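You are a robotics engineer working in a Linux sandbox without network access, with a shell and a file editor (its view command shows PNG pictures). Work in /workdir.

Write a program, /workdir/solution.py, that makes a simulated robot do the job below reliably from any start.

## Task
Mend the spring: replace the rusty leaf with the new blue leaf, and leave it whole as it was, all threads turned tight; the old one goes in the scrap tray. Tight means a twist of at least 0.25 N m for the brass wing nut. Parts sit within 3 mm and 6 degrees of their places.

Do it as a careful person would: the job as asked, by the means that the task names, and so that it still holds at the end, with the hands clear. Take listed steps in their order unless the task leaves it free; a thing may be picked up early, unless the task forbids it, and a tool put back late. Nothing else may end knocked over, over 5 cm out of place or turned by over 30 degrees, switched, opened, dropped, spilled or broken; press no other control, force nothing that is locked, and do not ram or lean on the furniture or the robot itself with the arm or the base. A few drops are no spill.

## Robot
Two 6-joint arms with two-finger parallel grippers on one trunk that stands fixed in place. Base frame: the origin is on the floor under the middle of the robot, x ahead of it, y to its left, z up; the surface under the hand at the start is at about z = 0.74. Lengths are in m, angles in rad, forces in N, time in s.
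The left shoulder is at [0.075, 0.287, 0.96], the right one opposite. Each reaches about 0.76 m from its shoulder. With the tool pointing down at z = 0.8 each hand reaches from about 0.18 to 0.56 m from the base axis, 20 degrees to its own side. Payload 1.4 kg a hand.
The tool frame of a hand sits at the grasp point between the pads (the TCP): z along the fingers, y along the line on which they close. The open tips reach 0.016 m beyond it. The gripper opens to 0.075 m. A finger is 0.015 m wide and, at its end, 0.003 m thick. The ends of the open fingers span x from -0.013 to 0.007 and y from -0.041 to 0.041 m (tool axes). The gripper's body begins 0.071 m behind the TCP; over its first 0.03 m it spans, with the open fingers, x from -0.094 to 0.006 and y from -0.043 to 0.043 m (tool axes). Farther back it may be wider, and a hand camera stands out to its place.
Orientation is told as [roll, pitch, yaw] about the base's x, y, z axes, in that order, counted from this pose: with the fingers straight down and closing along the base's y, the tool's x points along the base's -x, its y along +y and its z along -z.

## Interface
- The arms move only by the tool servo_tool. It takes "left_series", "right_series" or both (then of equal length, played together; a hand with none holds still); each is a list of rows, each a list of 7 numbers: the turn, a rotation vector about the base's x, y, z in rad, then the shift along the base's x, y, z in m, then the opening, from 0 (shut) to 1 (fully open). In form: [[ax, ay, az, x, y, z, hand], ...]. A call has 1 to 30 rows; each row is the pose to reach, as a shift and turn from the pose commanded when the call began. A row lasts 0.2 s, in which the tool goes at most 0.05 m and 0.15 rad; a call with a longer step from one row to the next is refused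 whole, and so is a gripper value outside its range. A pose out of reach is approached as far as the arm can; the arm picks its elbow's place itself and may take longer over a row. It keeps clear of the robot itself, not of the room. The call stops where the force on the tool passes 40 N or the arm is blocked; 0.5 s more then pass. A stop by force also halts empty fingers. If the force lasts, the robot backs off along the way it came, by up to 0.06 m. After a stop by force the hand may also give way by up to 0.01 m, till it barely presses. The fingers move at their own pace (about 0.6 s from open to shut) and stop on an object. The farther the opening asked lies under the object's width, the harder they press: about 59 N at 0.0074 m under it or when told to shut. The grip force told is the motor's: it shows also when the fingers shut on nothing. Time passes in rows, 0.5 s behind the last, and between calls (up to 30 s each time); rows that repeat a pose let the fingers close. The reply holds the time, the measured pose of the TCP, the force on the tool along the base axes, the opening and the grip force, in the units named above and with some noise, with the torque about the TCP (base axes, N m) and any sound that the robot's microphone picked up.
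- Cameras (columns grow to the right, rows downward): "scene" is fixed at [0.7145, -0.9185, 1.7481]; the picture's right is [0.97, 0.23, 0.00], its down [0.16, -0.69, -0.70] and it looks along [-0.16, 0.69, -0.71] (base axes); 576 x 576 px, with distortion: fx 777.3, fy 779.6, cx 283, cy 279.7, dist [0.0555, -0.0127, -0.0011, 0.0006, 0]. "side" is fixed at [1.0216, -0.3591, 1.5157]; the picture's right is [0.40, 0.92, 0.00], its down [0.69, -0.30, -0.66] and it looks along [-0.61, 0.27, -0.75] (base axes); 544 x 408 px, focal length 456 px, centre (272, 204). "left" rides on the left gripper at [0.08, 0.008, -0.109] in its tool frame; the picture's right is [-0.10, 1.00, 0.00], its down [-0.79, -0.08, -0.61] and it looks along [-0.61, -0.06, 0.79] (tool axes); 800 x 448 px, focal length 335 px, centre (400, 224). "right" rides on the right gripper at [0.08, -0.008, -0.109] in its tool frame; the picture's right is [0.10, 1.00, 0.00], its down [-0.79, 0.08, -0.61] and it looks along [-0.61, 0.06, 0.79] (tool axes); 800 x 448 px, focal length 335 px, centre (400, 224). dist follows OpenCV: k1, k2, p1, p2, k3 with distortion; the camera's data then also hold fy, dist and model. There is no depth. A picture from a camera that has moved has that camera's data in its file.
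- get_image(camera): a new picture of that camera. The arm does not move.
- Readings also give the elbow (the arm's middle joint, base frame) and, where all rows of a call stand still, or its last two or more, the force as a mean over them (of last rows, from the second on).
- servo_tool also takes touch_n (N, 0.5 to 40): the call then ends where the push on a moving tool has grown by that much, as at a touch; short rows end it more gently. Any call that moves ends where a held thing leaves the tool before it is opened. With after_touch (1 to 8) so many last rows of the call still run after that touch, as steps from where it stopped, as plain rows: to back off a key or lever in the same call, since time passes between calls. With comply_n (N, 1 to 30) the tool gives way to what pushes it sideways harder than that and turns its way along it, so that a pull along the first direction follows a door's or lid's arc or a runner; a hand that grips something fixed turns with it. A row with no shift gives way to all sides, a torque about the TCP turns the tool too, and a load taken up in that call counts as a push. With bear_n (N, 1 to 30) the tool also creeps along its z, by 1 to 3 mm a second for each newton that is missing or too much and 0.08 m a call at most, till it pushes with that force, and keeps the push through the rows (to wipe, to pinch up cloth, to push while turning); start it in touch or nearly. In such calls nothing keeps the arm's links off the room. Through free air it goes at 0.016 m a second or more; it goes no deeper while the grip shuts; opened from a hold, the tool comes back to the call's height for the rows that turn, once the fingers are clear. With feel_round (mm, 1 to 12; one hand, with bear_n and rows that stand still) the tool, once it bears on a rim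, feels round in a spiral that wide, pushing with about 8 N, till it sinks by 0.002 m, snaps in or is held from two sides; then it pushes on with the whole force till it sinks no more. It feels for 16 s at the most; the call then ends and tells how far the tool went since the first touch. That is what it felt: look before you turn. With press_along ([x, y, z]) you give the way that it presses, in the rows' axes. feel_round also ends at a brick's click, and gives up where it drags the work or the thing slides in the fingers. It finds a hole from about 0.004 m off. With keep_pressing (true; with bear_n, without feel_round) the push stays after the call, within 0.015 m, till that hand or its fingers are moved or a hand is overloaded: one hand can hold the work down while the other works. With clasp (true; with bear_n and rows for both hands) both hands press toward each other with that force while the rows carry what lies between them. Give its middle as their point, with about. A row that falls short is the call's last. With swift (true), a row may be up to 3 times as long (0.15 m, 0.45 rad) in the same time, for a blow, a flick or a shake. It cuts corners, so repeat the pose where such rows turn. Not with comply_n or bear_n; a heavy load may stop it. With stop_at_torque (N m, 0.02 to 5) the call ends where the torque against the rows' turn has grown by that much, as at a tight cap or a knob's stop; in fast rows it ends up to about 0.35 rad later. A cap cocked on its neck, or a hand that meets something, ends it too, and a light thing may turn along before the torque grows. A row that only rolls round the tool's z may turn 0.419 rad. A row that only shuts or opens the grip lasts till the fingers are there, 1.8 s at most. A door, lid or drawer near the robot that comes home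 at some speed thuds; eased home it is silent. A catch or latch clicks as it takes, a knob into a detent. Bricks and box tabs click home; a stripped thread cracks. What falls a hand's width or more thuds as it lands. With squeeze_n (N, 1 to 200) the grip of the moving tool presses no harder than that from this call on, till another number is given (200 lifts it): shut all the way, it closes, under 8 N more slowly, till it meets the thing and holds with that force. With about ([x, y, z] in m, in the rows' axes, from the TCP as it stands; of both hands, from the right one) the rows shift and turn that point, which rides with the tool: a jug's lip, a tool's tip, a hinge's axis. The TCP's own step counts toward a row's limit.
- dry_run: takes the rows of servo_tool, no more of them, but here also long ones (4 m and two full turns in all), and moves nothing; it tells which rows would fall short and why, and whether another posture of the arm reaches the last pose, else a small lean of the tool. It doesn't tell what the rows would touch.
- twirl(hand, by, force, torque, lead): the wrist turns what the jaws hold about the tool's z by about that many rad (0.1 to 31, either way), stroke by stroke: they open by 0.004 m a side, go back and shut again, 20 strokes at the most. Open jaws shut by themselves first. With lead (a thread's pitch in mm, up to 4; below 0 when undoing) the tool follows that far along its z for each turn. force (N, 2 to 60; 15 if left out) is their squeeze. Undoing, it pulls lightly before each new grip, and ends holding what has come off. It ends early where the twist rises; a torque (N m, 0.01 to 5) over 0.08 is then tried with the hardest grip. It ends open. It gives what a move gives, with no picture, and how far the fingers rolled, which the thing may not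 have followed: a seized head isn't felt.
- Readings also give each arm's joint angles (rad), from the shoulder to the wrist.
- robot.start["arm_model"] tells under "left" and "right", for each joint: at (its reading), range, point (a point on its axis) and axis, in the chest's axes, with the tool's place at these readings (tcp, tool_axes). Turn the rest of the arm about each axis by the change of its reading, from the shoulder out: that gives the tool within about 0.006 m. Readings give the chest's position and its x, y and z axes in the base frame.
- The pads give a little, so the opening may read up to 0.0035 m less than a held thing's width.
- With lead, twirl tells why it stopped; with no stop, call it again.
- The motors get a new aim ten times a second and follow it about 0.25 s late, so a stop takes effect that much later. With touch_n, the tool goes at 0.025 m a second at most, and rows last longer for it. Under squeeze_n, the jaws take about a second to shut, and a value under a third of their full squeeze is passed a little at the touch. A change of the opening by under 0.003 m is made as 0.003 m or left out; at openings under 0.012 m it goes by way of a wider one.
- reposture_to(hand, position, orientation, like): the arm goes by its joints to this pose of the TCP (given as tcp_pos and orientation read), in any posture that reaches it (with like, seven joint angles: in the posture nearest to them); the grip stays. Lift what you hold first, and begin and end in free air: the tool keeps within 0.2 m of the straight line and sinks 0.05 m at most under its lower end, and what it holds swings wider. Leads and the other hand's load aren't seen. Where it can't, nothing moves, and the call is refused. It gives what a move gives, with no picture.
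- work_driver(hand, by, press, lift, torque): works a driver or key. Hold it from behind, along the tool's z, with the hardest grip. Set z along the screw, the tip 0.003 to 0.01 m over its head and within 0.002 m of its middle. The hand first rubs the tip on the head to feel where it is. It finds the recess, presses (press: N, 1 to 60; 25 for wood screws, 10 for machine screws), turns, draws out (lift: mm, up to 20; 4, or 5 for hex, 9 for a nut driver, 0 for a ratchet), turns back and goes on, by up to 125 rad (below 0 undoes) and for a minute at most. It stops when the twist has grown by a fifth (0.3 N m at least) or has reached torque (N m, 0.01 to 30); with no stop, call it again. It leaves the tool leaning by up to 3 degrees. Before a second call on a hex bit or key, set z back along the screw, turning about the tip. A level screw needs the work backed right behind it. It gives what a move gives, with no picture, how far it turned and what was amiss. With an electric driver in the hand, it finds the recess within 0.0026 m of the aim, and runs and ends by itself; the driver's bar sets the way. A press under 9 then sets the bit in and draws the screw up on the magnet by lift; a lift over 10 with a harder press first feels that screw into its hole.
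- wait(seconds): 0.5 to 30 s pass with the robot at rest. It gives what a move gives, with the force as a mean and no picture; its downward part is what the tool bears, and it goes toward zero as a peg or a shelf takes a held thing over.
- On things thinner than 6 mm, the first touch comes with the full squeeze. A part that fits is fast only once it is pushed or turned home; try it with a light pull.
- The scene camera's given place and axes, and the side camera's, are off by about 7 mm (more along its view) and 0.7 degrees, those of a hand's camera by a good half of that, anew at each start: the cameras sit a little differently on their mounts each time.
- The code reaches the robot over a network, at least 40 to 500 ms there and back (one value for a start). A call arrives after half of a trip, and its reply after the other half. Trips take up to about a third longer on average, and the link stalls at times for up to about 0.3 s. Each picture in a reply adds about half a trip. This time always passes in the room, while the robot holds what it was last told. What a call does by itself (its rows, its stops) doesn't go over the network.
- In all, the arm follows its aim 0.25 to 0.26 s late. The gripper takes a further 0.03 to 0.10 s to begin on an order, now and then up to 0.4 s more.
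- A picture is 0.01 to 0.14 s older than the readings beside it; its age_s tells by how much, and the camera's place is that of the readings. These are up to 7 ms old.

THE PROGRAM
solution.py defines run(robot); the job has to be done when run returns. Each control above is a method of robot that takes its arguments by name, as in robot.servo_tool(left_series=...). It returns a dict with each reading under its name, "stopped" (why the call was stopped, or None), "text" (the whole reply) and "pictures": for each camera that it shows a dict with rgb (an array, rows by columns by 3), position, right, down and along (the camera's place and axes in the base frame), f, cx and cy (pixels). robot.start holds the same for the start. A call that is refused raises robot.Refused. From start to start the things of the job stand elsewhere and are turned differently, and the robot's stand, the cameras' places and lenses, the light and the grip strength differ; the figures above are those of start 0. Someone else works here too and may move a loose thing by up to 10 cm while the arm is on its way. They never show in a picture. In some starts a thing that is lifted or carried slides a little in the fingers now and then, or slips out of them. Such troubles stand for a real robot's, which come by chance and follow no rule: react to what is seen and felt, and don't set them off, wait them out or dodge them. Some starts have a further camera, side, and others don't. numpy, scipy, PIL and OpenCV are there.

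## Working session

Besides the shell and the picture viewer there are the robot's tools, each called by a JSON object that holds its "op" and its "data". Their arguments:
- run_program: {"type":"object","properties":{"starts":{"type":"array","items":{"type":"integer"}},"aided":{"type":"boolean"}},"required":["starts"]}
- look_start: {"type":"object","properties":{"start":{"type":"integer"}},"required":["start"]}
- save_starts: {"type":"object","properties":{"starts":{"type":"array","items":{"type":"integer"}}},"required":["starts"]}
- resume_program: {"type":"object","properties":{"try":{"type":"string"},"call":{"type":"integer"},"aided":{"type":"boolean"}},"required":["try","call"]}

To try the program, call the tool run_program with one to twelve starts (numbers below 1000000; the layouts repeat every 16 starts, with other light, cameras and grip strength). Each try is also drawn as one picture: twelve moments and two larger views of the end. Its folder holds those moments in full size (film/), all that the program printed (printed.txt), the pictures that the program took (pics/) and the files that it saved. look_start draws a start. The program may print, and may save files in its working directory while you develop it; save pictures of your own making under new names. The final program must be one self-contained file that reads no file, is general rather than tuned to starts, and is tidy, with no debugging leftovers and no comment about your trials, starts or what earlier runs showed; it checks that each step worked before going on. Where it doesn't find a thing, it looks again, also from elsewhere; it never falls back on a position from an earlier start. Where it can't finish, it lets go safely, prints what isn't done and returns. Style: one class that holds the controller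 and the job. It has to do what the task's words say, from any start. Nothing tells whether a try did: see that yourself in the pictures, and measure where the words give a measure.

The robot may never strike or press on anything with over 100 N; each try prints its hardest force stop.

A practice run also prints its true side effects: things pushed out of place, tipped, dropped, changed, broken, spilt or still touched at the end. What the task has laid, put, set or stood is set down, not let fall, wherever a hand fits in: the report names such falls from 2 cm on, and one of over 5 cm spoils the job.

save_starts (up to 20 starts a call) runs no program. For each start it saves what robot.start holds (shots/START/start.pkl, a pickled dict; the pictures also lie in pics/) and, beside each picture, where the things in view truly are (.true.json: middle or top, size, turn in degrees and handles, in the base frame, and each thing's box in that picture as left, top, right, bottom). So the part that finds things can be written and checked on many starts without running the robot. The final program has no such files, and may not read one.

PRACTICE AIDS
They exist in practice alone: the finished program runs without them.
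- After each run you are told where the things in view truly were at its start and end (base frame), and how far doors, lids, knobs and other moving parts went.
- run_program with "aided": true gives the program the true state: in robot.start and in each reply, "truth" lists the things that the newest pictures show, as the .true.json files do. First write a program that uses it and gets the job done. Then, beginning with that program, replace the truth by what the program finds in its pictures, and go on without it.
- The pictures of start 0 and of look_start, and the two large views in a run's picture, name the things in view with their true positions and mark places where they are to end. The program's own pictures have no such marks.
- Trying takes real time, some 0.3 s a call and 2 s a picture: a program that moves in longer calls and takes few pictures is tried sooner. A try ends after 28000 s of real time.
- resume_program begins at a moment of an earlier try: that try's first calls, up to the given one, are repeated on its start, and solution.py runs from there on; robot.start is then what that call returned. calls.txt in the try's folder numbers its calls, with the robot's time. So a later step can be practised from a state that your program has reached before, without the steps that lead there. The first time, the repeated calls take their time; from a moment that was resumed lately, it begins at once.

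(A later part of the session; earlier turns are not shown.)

View /workdir/view/a.png

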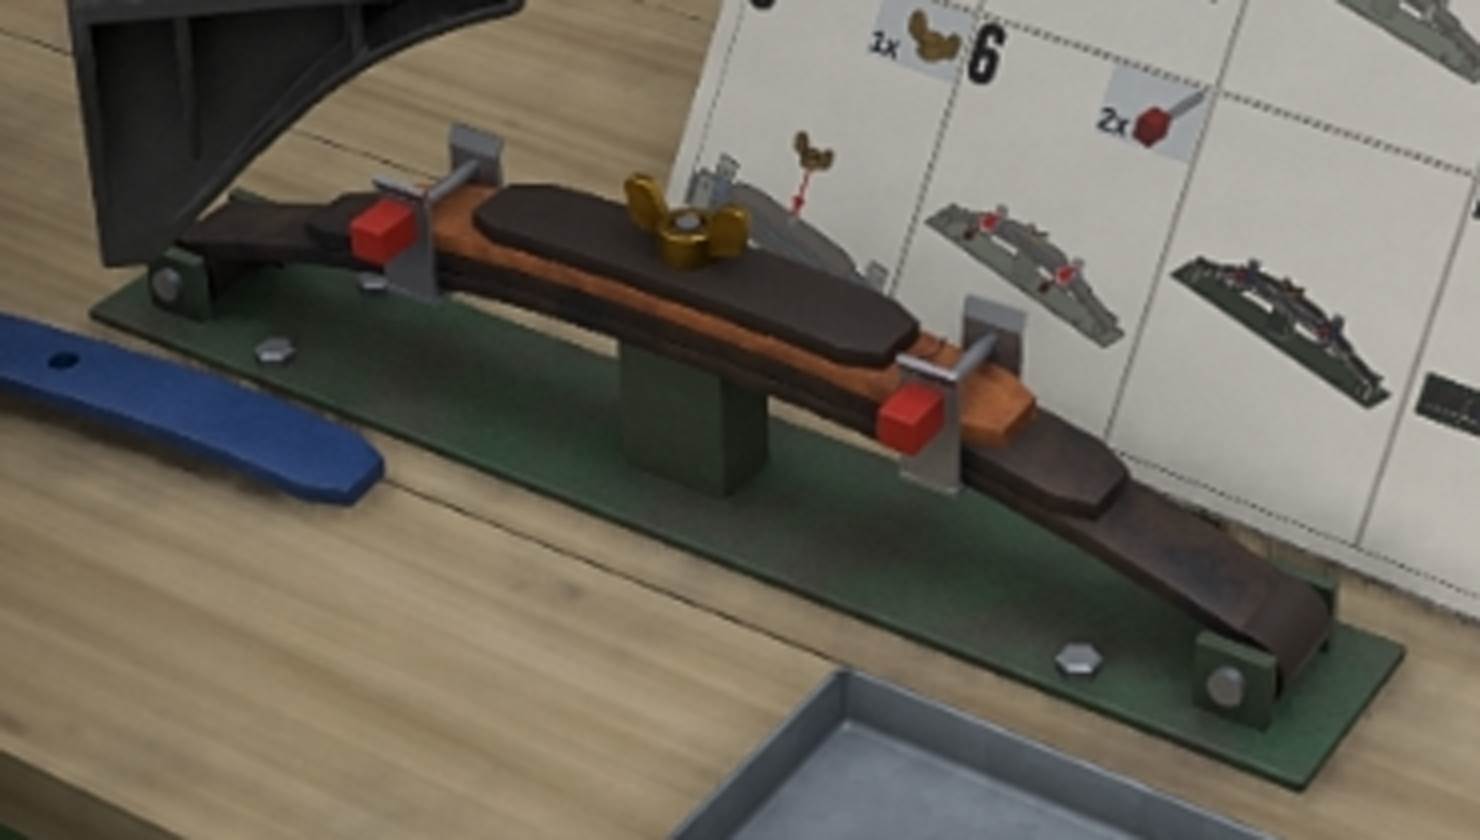

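View /workdir/view/b.png

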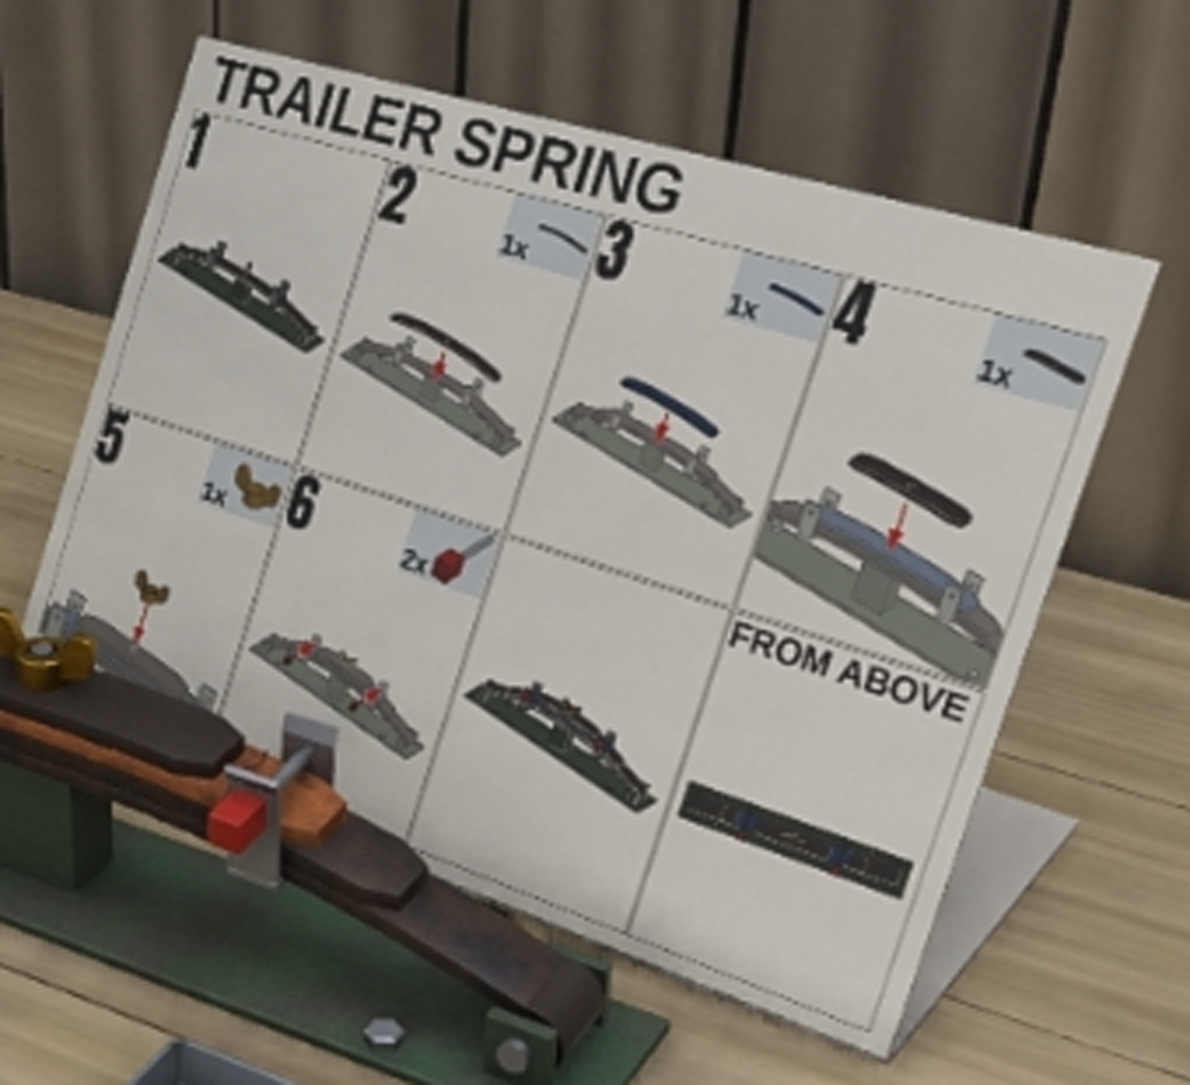

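View /workdir/view/c.png

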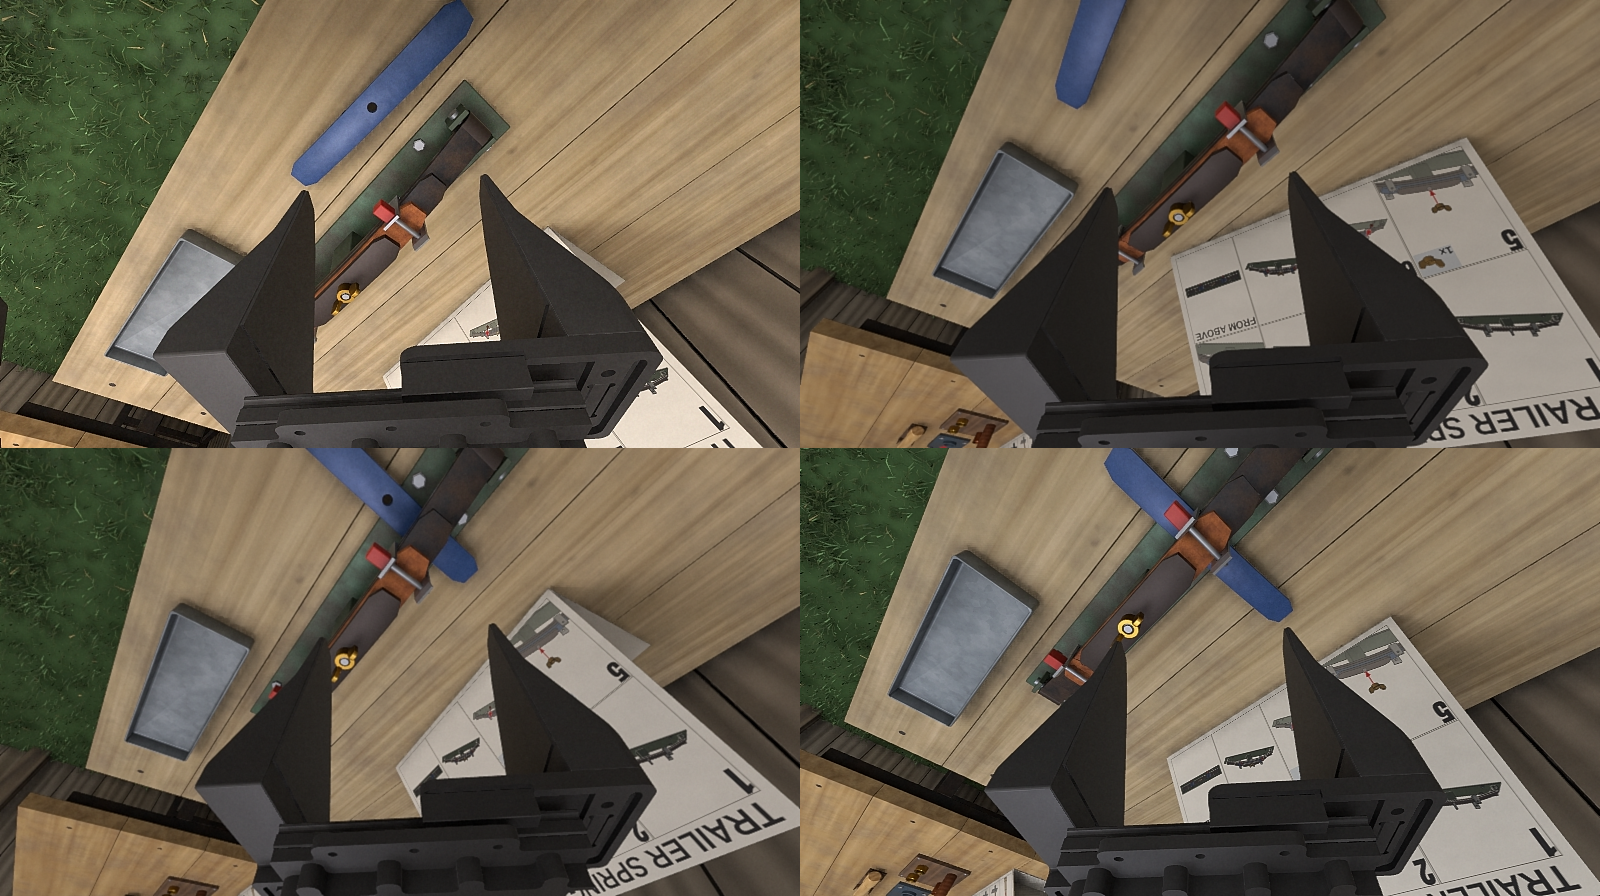

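```bash
mkdir -p /workdir/dev; cd /workdir/dev; cat > kin.py <<'EOF'
import numpy as np, pickle
from scipy.spatial.transform import Rotation as Rot
R0=np.diag([-1.,1,-1])
def rv(v): return Rot.from_rotvec(v).as_matrix()
def rpy(o): return Rot.from_euler('xyz',o).as_matrix()@R0
def T(R,p):
    M=np.eye(4);M[:3,:3]=R;M[:3,3]=p;return M
class Arm:
    def __init__(s,start,hand):
        m=start['arm_model'][hand]; idx=[0,1,3,4,5,6]
        s.at=np.array(m['at'])[idx]; s.rng=np.array(m['range'])[idx]
        c=np.array(start['chest position'])
        s.pt=np.array(m['point'])[idx]+c; s.ax=np.array(m['axis'])[idx]; s.ax/=np.linalg.norm(s.ax,axis=1)[:,None]
        s.T0=T(Rot.from_matrix(np.array(m['tool_axes']).T).as_matrix(),np.array(m['tcp'])+c)
    def fk(s,q,full=False):
        M=np.eye(4);P=[];A=[]
        for i in range(6):
            P.append(M[:3,:3]@s.pt[i]+M[:3,3]);A.append(M[:3,:3]@s.ax[i])
            R=rv(s.ax[i]*(q[i]-s.at[i])); M=M@T(R,s.pt[i]-R@s.pt[i])
        M=M@s.T0
        if not full: return M
        P=np.array(P);A=np.array(A)
        J=np.vstack([np.cross(A,M[:3,3]-P).T,A.T])
        return M,J,P,A
    def ik(s,G,q=None):
        q=s.at.copy() if q is None else q.copy()
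        for it in range(100):
            M,J,_,_=s.fk(q,True)
            e=np.r_[G[:3,3]-M[:3,3],Rot.from_matrix(G[:3,:3]@M[:3,:3].T).as_rotvec()]
            W=np.diag([1,1,1,.3,.3,.3]);J=W@J;e=W@e
            if np.linalg.norm(e)<1e-5:break
            d=np.linalg.solve(J.T@J+1e-4*np.eye(6),J.T@e)
            q=np.clip(q+d*min(1,.3/np.abs(d).max()),s.rng[:,0],s.rng[:,1])
        return q,np.linalg.norm(e)
def tool(yaw,lean=0):
    return rv([0,0,np.radians(yaw)])@rv([0,-np.radians(lean),0])@R0
if __name__=='__main__':
    np.set_printoptions(precision=2,suppress=True,linewidth=150)
    st=pickle.load(open('../shots/0/start.pkl','rb'))
    A={h:Arm(st,h) for h in('left','right')}
    u=np.array([.7071,-.7071,0]);v=np.array([.7071,.7071,0])
    for c in [(0.47,0.046),(0.47,0.258),(0.4,0.258),(0.4,0.117),(0.435,0.152)]:
        c=np.array([*c,0.74]);print('==',c)
        for name,p,yaw in [('nut',c+[0,0,.105],-45),('nut',c+[0,0,.105],45),('nut',c+[0,0,.105],-135),('nuthi',c+[0,0,.2],-45),('pinL',c-.108*u-.033*v+[0,0,.084],45),('pinR',c+.108*u-.033*v+[0,0,.084],45),('pinRout',c+.108*u-.1*v+[0,0,.084],45),('tray',c+.27*u-.135*v+[0,0,.025],-45)]:
            out=[]
            for h in A:
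                ok=[]
                for lean in (-20,-10,0,10,20,30,40):
                    q,e=A[h].ik(T(tool(yaw,lean),p))
                    ok.append('%5.2f'%q[2] if e<1e-3 else '    -')
                out.append(h+' '+' '.join(ok))
            print('%-8s %4d'%(name,yaw),' | '.join(out))
EOF
python3 kin.py
```

```text
== [0.47 0.05 0.74]
nut       -45 left     -     -     -  0.98  1.34  1.61  1.85 | right     -     -     -     -     -     -     -
nut        45 left     -  0.72  0.88  0.99  1.08  1.14  1.18 | right     -     -     -     -  0.86  1.27  1.56
nut      -135 left  1.18  1.15  1.08  1.00  0.88  0.69     - | right     -     -     -     -     -     -     -
nuthi     -45 left     -     -     -     -  1.03  1.37  1.64 | right     -     -     -     -     -     -     -
pinL       45 left  1.60  1.68  1.75  1.80  1.84  1.87  1.87 | right     -     -     -  0.76  1.21  1.52  1.76
pinR       45 left     -     -     -     -     -     -     - | right     -     -     -  0.24  1.03  1.37  1.63
pinRout    45 left     -     -     -     -     -     -     - | right     -     -  0.84  1.22  1.51  1.75  1.96
tray      -45 left     -     -     -     -     -     -     - | right     -     -     -  0.85  1.13  1.33  1.49
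== [0.47 0.26 0.74]
nut       -45 left     -  1.05  1.30  1.52  1.72  1.89  2.05 | right     -     -     -     -     -     -     -
nut        45 left  0.89  1.14  1.35  1.52  1.68  1.82  1.95 | right     -     -     -     -     -     -     -
nut      -135 left     -     -     -     -     -     -     - | right     -     -     -     -     -     -     -
nuthi     -45 left     -     -  0.99  1.24  1.46  1.65  1.83 | right     -     -     -     -     -     -     -
pinL       45 left  1.63  1.79  1.94  2.09  2.23  2.36  2.48 | right     -     -     -     -     -     -     -
pinR       45 left     -     -  0.78  1.02  1.20  1.34  1.45 | right     -     -     -     -     -     -  0.26
pinRout    45 left  0.75  0.97  1.13  1.26  1.37  1.45  1.52 | right     -     -     -     -     -  0.86  1.26
tray      -45 left     -     -     -     -     -  0.68  1.14 | right     -     -     -     -     -     -     -
== [0.4  0.26 0.74]
nut       -45 left  1.36  1.55  1.73  1.90  2.06  2.21  2.35 | right     -     -     -     -     -     -     -
nut        45 left  1.47  1.63  1.77  1.90  2.02  2.14  2.24 | right     -     -     -     -     -     -     -
nut      -135 left  2.23  2.14     -     -     -     -     - | right     -     -     -     -     -     -     -
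nuthi     -45 left     -  1.30  1.48  1.65  1.81  1.96  2.11 | right     -     -     -     -     -     -     -
pinL       45 left  1.99  2.13  2.26  2.39  2.51  2.62  2.73 | right     -     -     -     -     -     -     -
pinR       45 left  1.09  1.26  1.41  1.53  1.63  1.72  1.80 | right     -     -     -     -     -  0.54  1.10
pinRout    45 left  1.40  1.51  1.60  1.67  1.73  1.78  1.81 | right     -     -     -     -  0.91  1.30  1.59
tray      -45 left     -     -     -     -  0.92  1.30  1.57 | right     -     -  0.63  0.81  0.92  0.99  1.02
== [0.4  0.12 0.74]
nut       -45 left     -  1.16  1.43  1.67  1.89  2.09  2.28 | right     -     -     -     -     -     -     -
nut        45 left  1.42  1.52  1.60  1.68  1.74  1.79  1.82 | right     -     -     -     -  0.84  1.26  1.55
nut      -135 left  1.82  1.79  1.74  1.68  1.60  1.51     - | right     -     -     -     -     -     -     -
nuthi     -45 left     -     -  1.15  1.41  1.64  1.86  2.06 | right     -     -     -     -     -     -     -
pinL       45 left  2.05  2.13  2.20  2.26  2.30  2.33  2.33 | right     -     -     -     -  0.99  1.34  1.61
pinR       45 left  0.67  0.83  0.95  1.03  1.08  1.11  1.12 | right     -     -     -  0.77  1.21  1.52  1.77
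pinRout    45 left  0.97  1.03  1.07  1.09  1.08  1.06  1.00 | right     -     -  1.06  1.39  1.66  1.89  2.10
tray      -45 left     -     -     -     -     -     -  0.75 | right  0.66  0.98  1.19  1.36  1.49  1.60  1.69
== [0.43 0.15 0.74]
nut       -45 left     -  1.03  1.33  1.57  1.80  2.00  2.19 | right     -     -     -     -     -     -     -
nut        45 left  1.21  1.35  1.47  1.58  1.67  1.75  1.82 | right     -     -     -     -     -  0.76  1.20
nut      -135 left  1.82  1.76  1.68  1.59  1.47     -     - | right     -     -     -     -     -     -     -
nuthi     -45 left     -     -  1.02  1.30  1.54  1.76  1.97 | right     -     -     -     -     -     -     -
pinL       45 left  1.89  1.99  2.09  2.18  2.25  2.31  2.36 | right     -     -     -     -     -  0.93  1.30
pinR       45 left     -  0.51  0.77  0.92  1.02  1.10  1.15 | right     -     -     -     -  0.67  1.16  1.47
pinRout    45 left  0.77  0.90  0.99  1.05  1.09  1.11  1.10 | right     -     -     -  0.98  1.34  1.63  1.86
tray      -45 left     -     -     -     -     -     -  0.75 | right     -     -  0.73  0.98  1.15  1.28  1.38
```

```bash
cd /workdir; cat > dev/base.py <<'EOF'
import numpy as np, pickle, os, sys, time
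from scipy.spatial.transform import Rotation as Rot
np.set_printoptions(precision=4,suppress=True,linewidth=170)
R0=np.diag([-1.,1,-1])
def rv(v): return Rot.from_rotvec(v).as_matrix()
def lg(R): return Rot.from_matrix(R).as_rotvec()
def rpy(o): return Rot.from_euler('xyz',o).as_matrix()@R0
def tool(yaw,lean=0,side=0): return rv([0,0,np.radians(yaw)])@rv([0,-np.radians(lean),0])@rv([np.radians(side),0,0])@R0
U=np.array([.70711,-.70711,0]);V=np.array([.70711,.70711,0]);Z=np.array([0,0,1.])
class X:
    def __init__(s,robot):
        s.r=robot; s.last=robot.start; s.log=[]
        s.cmd={h:s.pose(h) for h in('left','right')}
        s.open={h:min(1,s.last[h+'_grip_width']/.075) for h in('left','right')}
    def pose(s,h): return np.array(s.last[h+'_tcp_pos']),rpy(s.last[h+'_orientation'])
    def call(s,name,tag='',**k):
        r=getattr(s.r,name)(**k)
        if 'left_tcp_pos' in r: s.last=r
        d={a:b for a,b in r.items() if a not in('arm_model',)}
        d['_name']=name;d['_args']=k;d['_tag']=tag;d['_cmd']=dict(s.cmd)
        s.log.append(d); return r
    def go(s,h,p,R=None,op=None,step=.03,astep=.12,hold=0,tag='',**k):
        p0,Ra=s.cmd[h]; R=Ra if R is None else R
        if op is not None: s.open[h]=op
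        d=p-p0; w=lg(R@Ra.T)
        n=max(1,int(np.ceil(max(np.linalg.norm(d)/step,np.linalg.norm(w)/astep))))
        if n+hold>30:
            s.go(h,p0+d/2,rv(w/2)@Ra,None,step,astep,**k); return s.go(h,p,R,None,step,astep,hold,tag,**k)
        rows=[[*(w*min(1,i/n)),*(d*min(1,i/n)),s.open[h]] for i in range(1,n+1+hold)]
        rows=[[float(x) for x in r] for r in rows]
        s.cmd[h]=(p,R)
        r=s.call('servo_tool',tag,**{h+'_series':rows},**k)
        pm,Rm=s.pose(h)
        print(tag,h,'t',r['time'],'err mm',((pm-p)*1e3).round(1),'deg',np.degrees(lg(Rm@R.T)).round(2),'F',r[h+'_force'],'w',r[h+'_grip_width'],r['stopped'],list(r.get('pictures',{})))
        return r
    def pic(s,c,tag=''): return s.call('get_image',tag,camera=c)
    def save(s): pickle.dump(s.log,open('log.pkl','wb'))
def truth(r,name): return [t for t in r['truth'] if t['name']==name]
EOF
cat > dev/e1.py <<'EOF'
def run(robot):
    print(os.getcwd(), os.path.exists('/workdir/dev/base.py'), [m for m in dir(robot) if m[0]!='_'])
    x=X(robot)
    print(robot.start['truth'])
    c=np.array([0.4,0.187,0.74])
    try:
        r=x.go('left',c+[0,0,.24],tool(-45,10),tag='a'); print(r['text']); print(r.keys())
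        r=x.pic('left','a'); print(r['text'], r.keys())
        for i,(u,v,z,yaw,lean) in enumerate([(0,0,.15,-45,0),(0,0,.135,0,0),(0,0,.135,45,0),(0,0,.16,45,30),(-.108,-.03,.14,45,30),(-.108,-.01,.125,45,0),(-.108,-.01,.125,0,0),(-.108,-.02,.125,-45,0),(-.108,-.02,.14,-45,30),(0.,0,.15,-45,30),(.108,-.01,.14,-45,30),(.108,-.02,.125,-45,10),(.108,-.02,.125,45,10),(.0,-.02,.22,45,20)]):
            x.go('left',c+u*U+v*V+z*Z,tool(yaw,lean),tag='v%d'%i,hold=2)
            x.pic('left','v%d'%i)
        for op in (.6,.3,.18,0):
            x.go('left',x.cmd['left'][0],op=op,hold=4,tag='op'); x.pic('left','op')
        x.pic('scene')
    finally: x.save()
EOF
cat dev/base.py dev/e1.py > solution.py
```

```text
(no output)
```

{"op": "run_program", "data": {"starts": [8], "aided": true}}

```text
start 8: the program ran to its end; ended at 45 s after 39 calls; force stops 0; side effects: none; picture: runs/002_start8/film.png
truly, at the start (base frame, m): long black leaf middle [0.4, 0.187, 0.804], turned -45.0 degrees; blue leaf middle [0.348, 0.264, 0.749], turned -133.0 degrees; short black leaf middle [0.4, 0.187, 0.826], turned -45.0 degrees; red clip pin middle [0.318, 0.259, 0.824], turned -45.0 degrees; red clip pin middle [0.471, 0.106, 0.824], turned -45.0 degrees; brass wing nut middle [0.4, 0.187, 0.844], turned -45.0 degrees; rusty leaf middle [0.4, 0.187, 0.815], turned -45.0 degrees; scrap top [0.495, -0.099, 0.744], turned -45.0 degrees; scrap tray middle [0.495, -0.099, 0.752], turned -45.0 degrees; leaflet middle [0.651, 0.402, 0.873], turned -46.0 degrees
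truly, at the end (base frame, m): long black leaf middle [0.4, 0.187, 0.804], turned -45.0 degrees; blue leaf middle [0.348, 0.264, 0.749], turned -133.0 degrees; short black leaf middle [0.4, 0.187, 0.826], turned -45.0 degrees; red clip pin middle [0.318, 0.259, 0.824], turned -45.0 degrees; red clip pin middle [0.471, 0.106, 0.824], turned -45.0 degrees; brass wing nut middle [0.4, 0.187, 0.844], turned -45.0 degrees; rusty leaf middle [0.4, 0.187, 0.815], turned -45.0 degrees; scrap top [0.495, -0.099, 0.744], turned -45.0 degrees; scrap tray middle [0.495, -0.099, 0.752], turned -45.0 degrees; leaflet middle [0.651, 0.402, 0.873], turned -46.0 degrees
1.511, 1.566, 0.789]
right_elbow: [0.139, -0.2199, 1.207]
left joints allow a turn about the tool's z of: [1.571, -2.618]
chest position: [-0.0001, -0.0001, 0.96]
chest axes: [[1.0, 0.0, 0.0], [0.0, 1.0, 0.0], [0.0, 0.0, 1.0]]
dict_keys(['stopped', 'text', 'time', 'left_tcp_pos', 'left_orientation', 'left_force', 'left_moment', 'left_grip_width', 'left_grasp_force', 'left_joint angles', 'left_elbow', 'right_tcp_pos', 'right_orientation', 'right_force', 'right_moment', 'right_grip_width', 'right_grasp_force', 'right_joint angles', 'right_elbow', "left joints allow a turn about the tool's z of", 'chest position', 'chest axes', 'truth', 'pictures'])
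taken dict_keys(['stopped', 'text', 'taken', 'truth', 'pictures'])
v0 left t 4.0 err mm [-0.5  0.1  5.4] deg [-0.49 -0.32  0.02] F [-1.5, 2.0, 1.4] w 0.0751 None []
v1 left t 6.7 err mm [ 1.2 -2.3  4.2] deg [-0.   -0.52 -0.63] F [-0.1, 0.0, 2.3] w 0.0751 None []
v2 left t 9.5 err mm [-0.8 -0.2 -3.1] deg [ 0.09  0.89 -0.6 ] F [4.3, -1.0, -0.1] w 0.0751 None []
v3 left t 11.8 err mm [-1.1 -0.2 -1.3] deg [ 0.14  0.99 -0.03] F [3.8, -1.6, 1.4] w 0.0751 None []
v4 left t 13.9 err mm [ 0.7 -0.1  0.1] deg [0.3  0.19 0.18] F [1.8, -1.7, 0.8] w 0.0751 None []
v5 left t 16.2 err mm [ 0.2 -0.9  0.2] deg [ 0.2  -0.53  0.09] F [-2.5, -0.3, -0.4] w 0.0751 None []
v6 left t 18.9 err mm [-2.6  1.1  0.6] deg [ 0.11 -0.11  0.29] F [-2.4, 1.0, -0.7] w 0.0751 None []
v7 left t 21.6 err mm [ 1.2 -0.3 -1.4] deg [0.2  0.37 0.48] F [4.1, 0.1, 0.1] w 0.0751 None []
v8 left t 23.9 err mm [ 0.2 -0.3  0. ] deg [0.57 0.29 0.31] F [2.8, -0.5, 0.4] w 0.0751 None []
v9 left t 26.0 err mm [-1.9  0.1  2.5] deg [-0.1  -0.66 -0.09] F [-3.3, 0.6, -0.6] w 0.0751 None []
v10 left t 28.1 err mm [-2.4  1.4  1.9] deg [-0.1  -0.66 -0.09] F [-3.9, 1.8, -0.7] w 0.0751 None []
v11 left t 29.9 err mm [-0.8  0.6  2.4] deg [-0.18 -0.34 -0.07] F [-4.7, 2.9, -0.5] w 0.0751 None []
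v12 left t 34.0 err mm [ 1.1 -2.8  2.1] deg [-0.5  -0.21 -0.46] F [-0.7, -0.2, 0.5] w 0.0751 None []
v13 left t 36.3 err mm [ 2.8 -3.2 -1.8] deg [-0.44  0.13 -0.04] F [3.3, -1.9, 1.3] w 0.0751 None []
op left t 38.4 err mm [ 2.7 -3.1 -1.9] deg [-0.44  0.13 -0.04] F [2.3, -1.3, 0.3] w 0.0451 None []
op left t 40.5 err mm [ 2.  -2.6 -2. ] deg [-0.25  0.4  -0.1 ] F [1.3, -0.7, 0.5] w 0.0229 None []
op left t 42.4 err mm [ 0.6 -2.1 -2.5] deg [-0.25  0.4  -0.1 ] F [2.9, -2.4, 1.0] w 0.0141 None []
op left t 44.6 err mm [ 0.6 -2.  -2.5] deg [-0.25  0.4  -0.1 ] F [3.1, -2.0, 0.9] w 0.0 None []
```

```bash
cd /workdir; ls runs/002_start8 runs/002_start8/*/; head -c 6000 runs/002_start8/printed.txt; head -8 runs/002_start8/calls.txt
```

```text
runs/002_start8:
calls.txt
film
film.png
log.pkl
pics
printed.txt
solution.py

runs/002_start8/film/:
00_0s.png
01_7s.png
02_12s.png
03_12s.png
04_19s.png
05_24s.png
06_30s.png
07_36s.png
08_42s.png
09_42s.png
10_45s.png
11_45s.png

runs/002_start8/pics/:
000_left.json
000_left.png
000_right.json
000_right.png
000_scene.json
000_scene.png
000_side.json
000_side.png
002_left.json
002_left.png
004_left.json
004_left.png
007_left.json
007_left.png
009_left.json
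009_left.png
012_left.json
012_left.png
014_left.json
014_left.png
016_left.json
016_left.png
019_left.json
019_left.png
021_left.json
021_left.png
024_left.json
024_left.png
026_left.json
026_left.png
028_left.json
028_left.png
031_left.json
031_left.png
033_left.json
033_left.png
036_left.json
036_left.png
038_left.json
038_left.png
040_left.json
040_left.png
043_left.json
043_left.png
045_left.json
045_left.png
046_scene.json
046_scene.png
/workdir/runs/002_start8 True ['Refused', 'start']
[{'name': 'long black leaf', 'centre': [0.4, 0.187, 0.804], 'size': [0.33, 0.035, 0.025], 'yaw': -45.0, 'tilt': 0, 'foot_top_z': [0.791, 0.816]}, {'name': 'blue leaf', 'centre': [0.348, 0.264, 0.749], 'size': [0.26, 0.035, 0.017], 'yaw': -133.0, 'tilt': 0, 'foot_top_z': [0.74, 0.757]}, {'name': 'short black leaf', 'centre': [0.4, 0.187, 0.826], 'size': [0.17, 0.035, 0.011], 'yaw': -45.0, 'tilt': 0, 'foot_top_z': [0.821, 0.832]}, {'name': 'red clip pin', 'centre': [0.318, 0.259, 0.824], 'size': [0.014, 0.014, 0.07], 'yaw': -45.0, 'tilt': 92, 'foot_top_z': [0.816, 0.832]}, {'name': 'red clip pin', 'centre': [0.471, 0.106, 0.824], 'size': [0.014, 0.014, 0.07], 'yaw': -45.0, 'tilt': 92, 'foot_top_z': [0.816, 0.832]}, {'name': 'brass wing nut', 'centre': [0.4, 0.187, 0.844], 'size': [0.049, 0.021, 0.025], 'yaw': -45.0, 'tilt': 0, 'foot_top_z': [0.832, 0.857]}, {'name': 'rusty leaf', 'centre': [0.4, 0.187, 0.815], 'size': [0.26, 0.035, 0.017], 'yaw': -45.0, 'tilt': 0, 'foot_top_z': [0.807, 0.824]}, {'name': 'scrap', 'top': [0.495, -0.099, 0.744], 'size': [0.304, 0.094], 'yaw': -45.0}, {'name': 'scrap tray', 'centre': [0.495, -0.099, 0.752], 'size': [0.31, 0.1, 0.025], 'yaw': -45.0, 'tilt': 0, 'foot_top_z': [0.74, 0.765]}, {'name': 'leaflet', 'centre': [0.651, 0.402, 0.873], 'size': [0.42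, 0.193, 0.265], 'yaw': -46.0, 'tilt': 0, 'foot_top_z': [0.74, 1.005]}]
a left t 2.1 err mm [-2.8  1.2  1.8] deg [0.34 0.11 0.45] F [-4.4, 2.6, -2.7] w 0.0751 None []
time: 2.1
left_tcp_pos: [0.3972, 0.1882, 0.9818]
left_orientation: [0.003, -0.169, -0.778]
left_force: [-4.4, 2.6, -2.7]
left_moment: [0.01, 0.02, -0.01]
left_grip_width: 0.0751
left_grasp_force: 0.2
left_joint angles: [0.34, 0.332, 0.0, 1.414, 1.243, 1.503, -0.433]
left_elbow: [0.16, 0.265, 1.21]
right_tcp_pos: [0.2686, -0.0423, 1.0123]
right_orientation: [0.004, 0.003, 0.006]
right_force: [-1.1, 0.3, 0.3]
right_moment: [0.02, 0.05, -0.01]
right_grip_width: 0.0751
right_grasp_force: 0.1
right_joint angles: [0.794, 0.36, 0.0, 1.271, 1.511, 1.566, 0.789]
right_elbow: [0.139, -0.2199, 1.207]
left joints allow a turn about the tool's z of: [1.571, -2.618]
chest position: [-0.0001, -0.0001, 0.96]
chest axes: [[1.0, 0.0, 0.0], [0.0, 1.0, 0.0], [0.0, 0.0, 1.0]]
dict_keys(['stopped', 'text', 'time', 'left_tcp_pos', 'left_orientation', 'left_force', 'left_moment', 'left_grip_width', 'left_grasp_force', 'left_joint angles', 'left_elbow', 'right_tcp_pos', 'right_orientation', 'right_force', 'right_moment', 'right_grip_width', 'right_grasp_force', 'right_joint angles', 'right_elbow', "left joints allow a turn about the tool's z of", 'chest position', 'chest axes', 'truth', 'pictures'])
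taken dict_keys(['stopped', 'text', 'taken', 'truth', 'pictures'])
v0 left t 4.0 err mm [-0.5  0.1  5.4] deg [-0.49 -0.32  0.02] F [-1.5, 2.0, 1.4] w 0.0751 None []
v1 left t 6.7 err mm [ 1.2 -2.3  4.2] deg [-0.   -0.52 -0.63] F [-0.1, 0.0, 2.3] w 0.0751 None []
v2 left t 9.5 err mm [-0.8 -0.2 -3.1] deg [ 0.09  0.89 -0.6 ] F [4.3, -1.0, -0.1] w 0.0751 None []
v3 left t 11.8 err mm [-1.1 -0.2 -1.3] deg [ 0.14  0.99 -0.03] F [3.8, -1.6, 1.4] w 0.0751 None []
v4 left t 13.9 err mm [ 0.7 -0.1  0.1] deg [0.3  0.19 0.18] F [1.8, -1.7, 0.8] w 0.0751 None []
v5 left t 16.2 err mm [ 0.2 -0.9  0.2] deg [ 0.2  -0.53  0.09] F [-2.5, -0.3, -0.4] w 0.0751 None []
v6 left t 18.9 err mm [-2.6  1.1  0.6] deg [ 0.11 -0.11  0.29] F [-2.4, 1.0, -0.7] w 0.0751 None []
v7 left t 21.6 err mm [ 1.2 -0.3 -1.4] deg [0.2  0.37 0.48] F [4.1, 0.1, 0.1] w 0.0751 None []
v8 left t 23.9 err mm [ 0.2 -0.3  0. ] deg [0.57 0.29 0.31] F [2.8, -0.5, 0.4] w 0.0751 None []
v9 left t 26.0 err mm [-1.9  0.1  2.5] deg [-0.1  -0.66 -0.09] F [-3.3, 0.6, -0.6] w 0.0751 None []
v10 left t 28.1 err mm [-2.4  1.4  1.9] deg [-0.1  -0.66 -0.09] F [-3.9, 1.8, -0.7] w 0.0751 None []
v11 left t 29.9 err mm [-0.8  0.6  2.4] deg [-0.18 -0.34 -0.07] F [-4.7, 2.9, -0.5] w 0.0751 None []
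v12 left t 34.0 err mm [ 1.1 -2.8  2.1] deg [-0.5  -0.21 -0.46] F [-0.7, -0.2, 0.5] w 0.0751 None []
v13 left t 36.3 err mm [ 2.8 -3.2 -1.8] deg [-0.44  0.13 -0.04] F [3.3, -1.9, 1.3] w 0.0751 None []
op left t 38.4 err mm [ 2.7 -3.1 -1.9] deg [-0.44  0.13 -0.04] F [2.3, -1.3, 0.3] w 0.0451 None []
op left t 40.5 err mm [ 2.  -2.6 -2. ] deg [-0.25  0.4  -0.1 ] F [1.3, -0.7, 0.5] w 0.0229 None []
op left t 42.4 err mm [ 0.6 -2.1 -2.5] deg [-0.25  0.4  -0.1 ] F [2.9, -2.4, 1.0] w 0.0141 None []
op left t 44.6 err mm [ 0.6 -2.  -2.5] deg [-0.25  0.4  -0.1 ] F [3.1, -2.0, 0.9] w 0.0 None []
1 2.1 s servo_tool
2 2.3 s get_image
3 4.0 s servo_tool
4 4.2 s get_image
5 6.7 s servo_tool
6 6.9 s get_image
7 9.5 s servo_tool
8 9.6 s get_image
```

View /workdir/runs/002_start8/film.png

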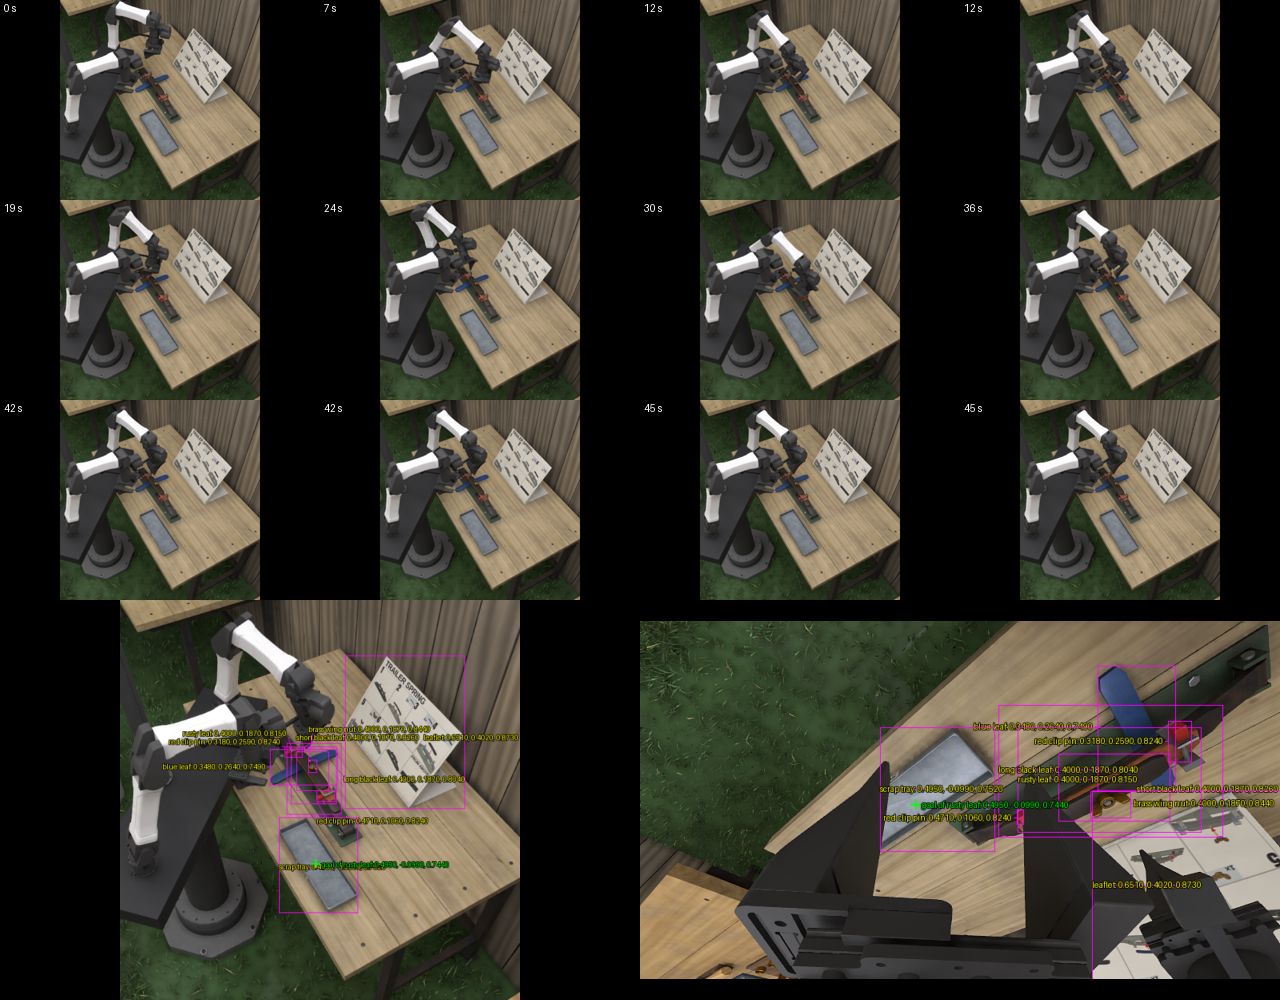

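```bash
cd /workdir; cat > dev/mont.py <<'EOF'
import cv2,sys,numpy as np
def mont(files,out,cols=2,scale=1.0,crop=None):
    ims=[]
    for f in files:
        im=cv2.imread(f) if isinstance(f,str) else f
        if crop: im=im[crop[1]:crop[3],crop[0]:crop[2]]
        im=cv2.resize(im,None,fx=scale,fy=scale,interpolation=cv2.INTER_CUBIC if scale>=1 else cv2.INTER_AREA)
        if isinstance(f,str): cv2.putText(im,f.split('/')[-1][:-4],(5,18),0,.6,(0,255,255),2)
        ims.append(im)
    h=max(i.shape[0] for i in ims);w=max(i.shape[1] for i in ims)
    rows=-(-len(ims)//cols); C=np.zeros((h*rows,w*cols,3),np.uint8)
    for k,i in enumerate(ims): C[k//cols*h:k//cols*h+i.shape[0],k%cols*w:k%cols*w+i.shape[1]]=i
    cv2.imwrite(out,C)
if __name__=='__main__':
    a=sys.argv[1:]; crop=None
    if ',' in a[3]: crop=[int(x) for x in a.pop(3).split(',')]
    mont(a[3:],'/workdir/view/'+a[0]+'.png',int(a[1]),float(a[2]),crop)
EOF
P=runs/002_start8/pics; python3 dev/mont.py a 2 1 $P/002_left.png $P/004_left.png $P/009_left.png $P/012_left.png $P/014_left.png $P/016_left.png;  python3 dev/mont.py b 2 1 $P/021_left.png $P/026_left.png $P/031_left.png $P/036_left.png $P/043_left.png $P/045_left.png
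```

```text
(no output)
```

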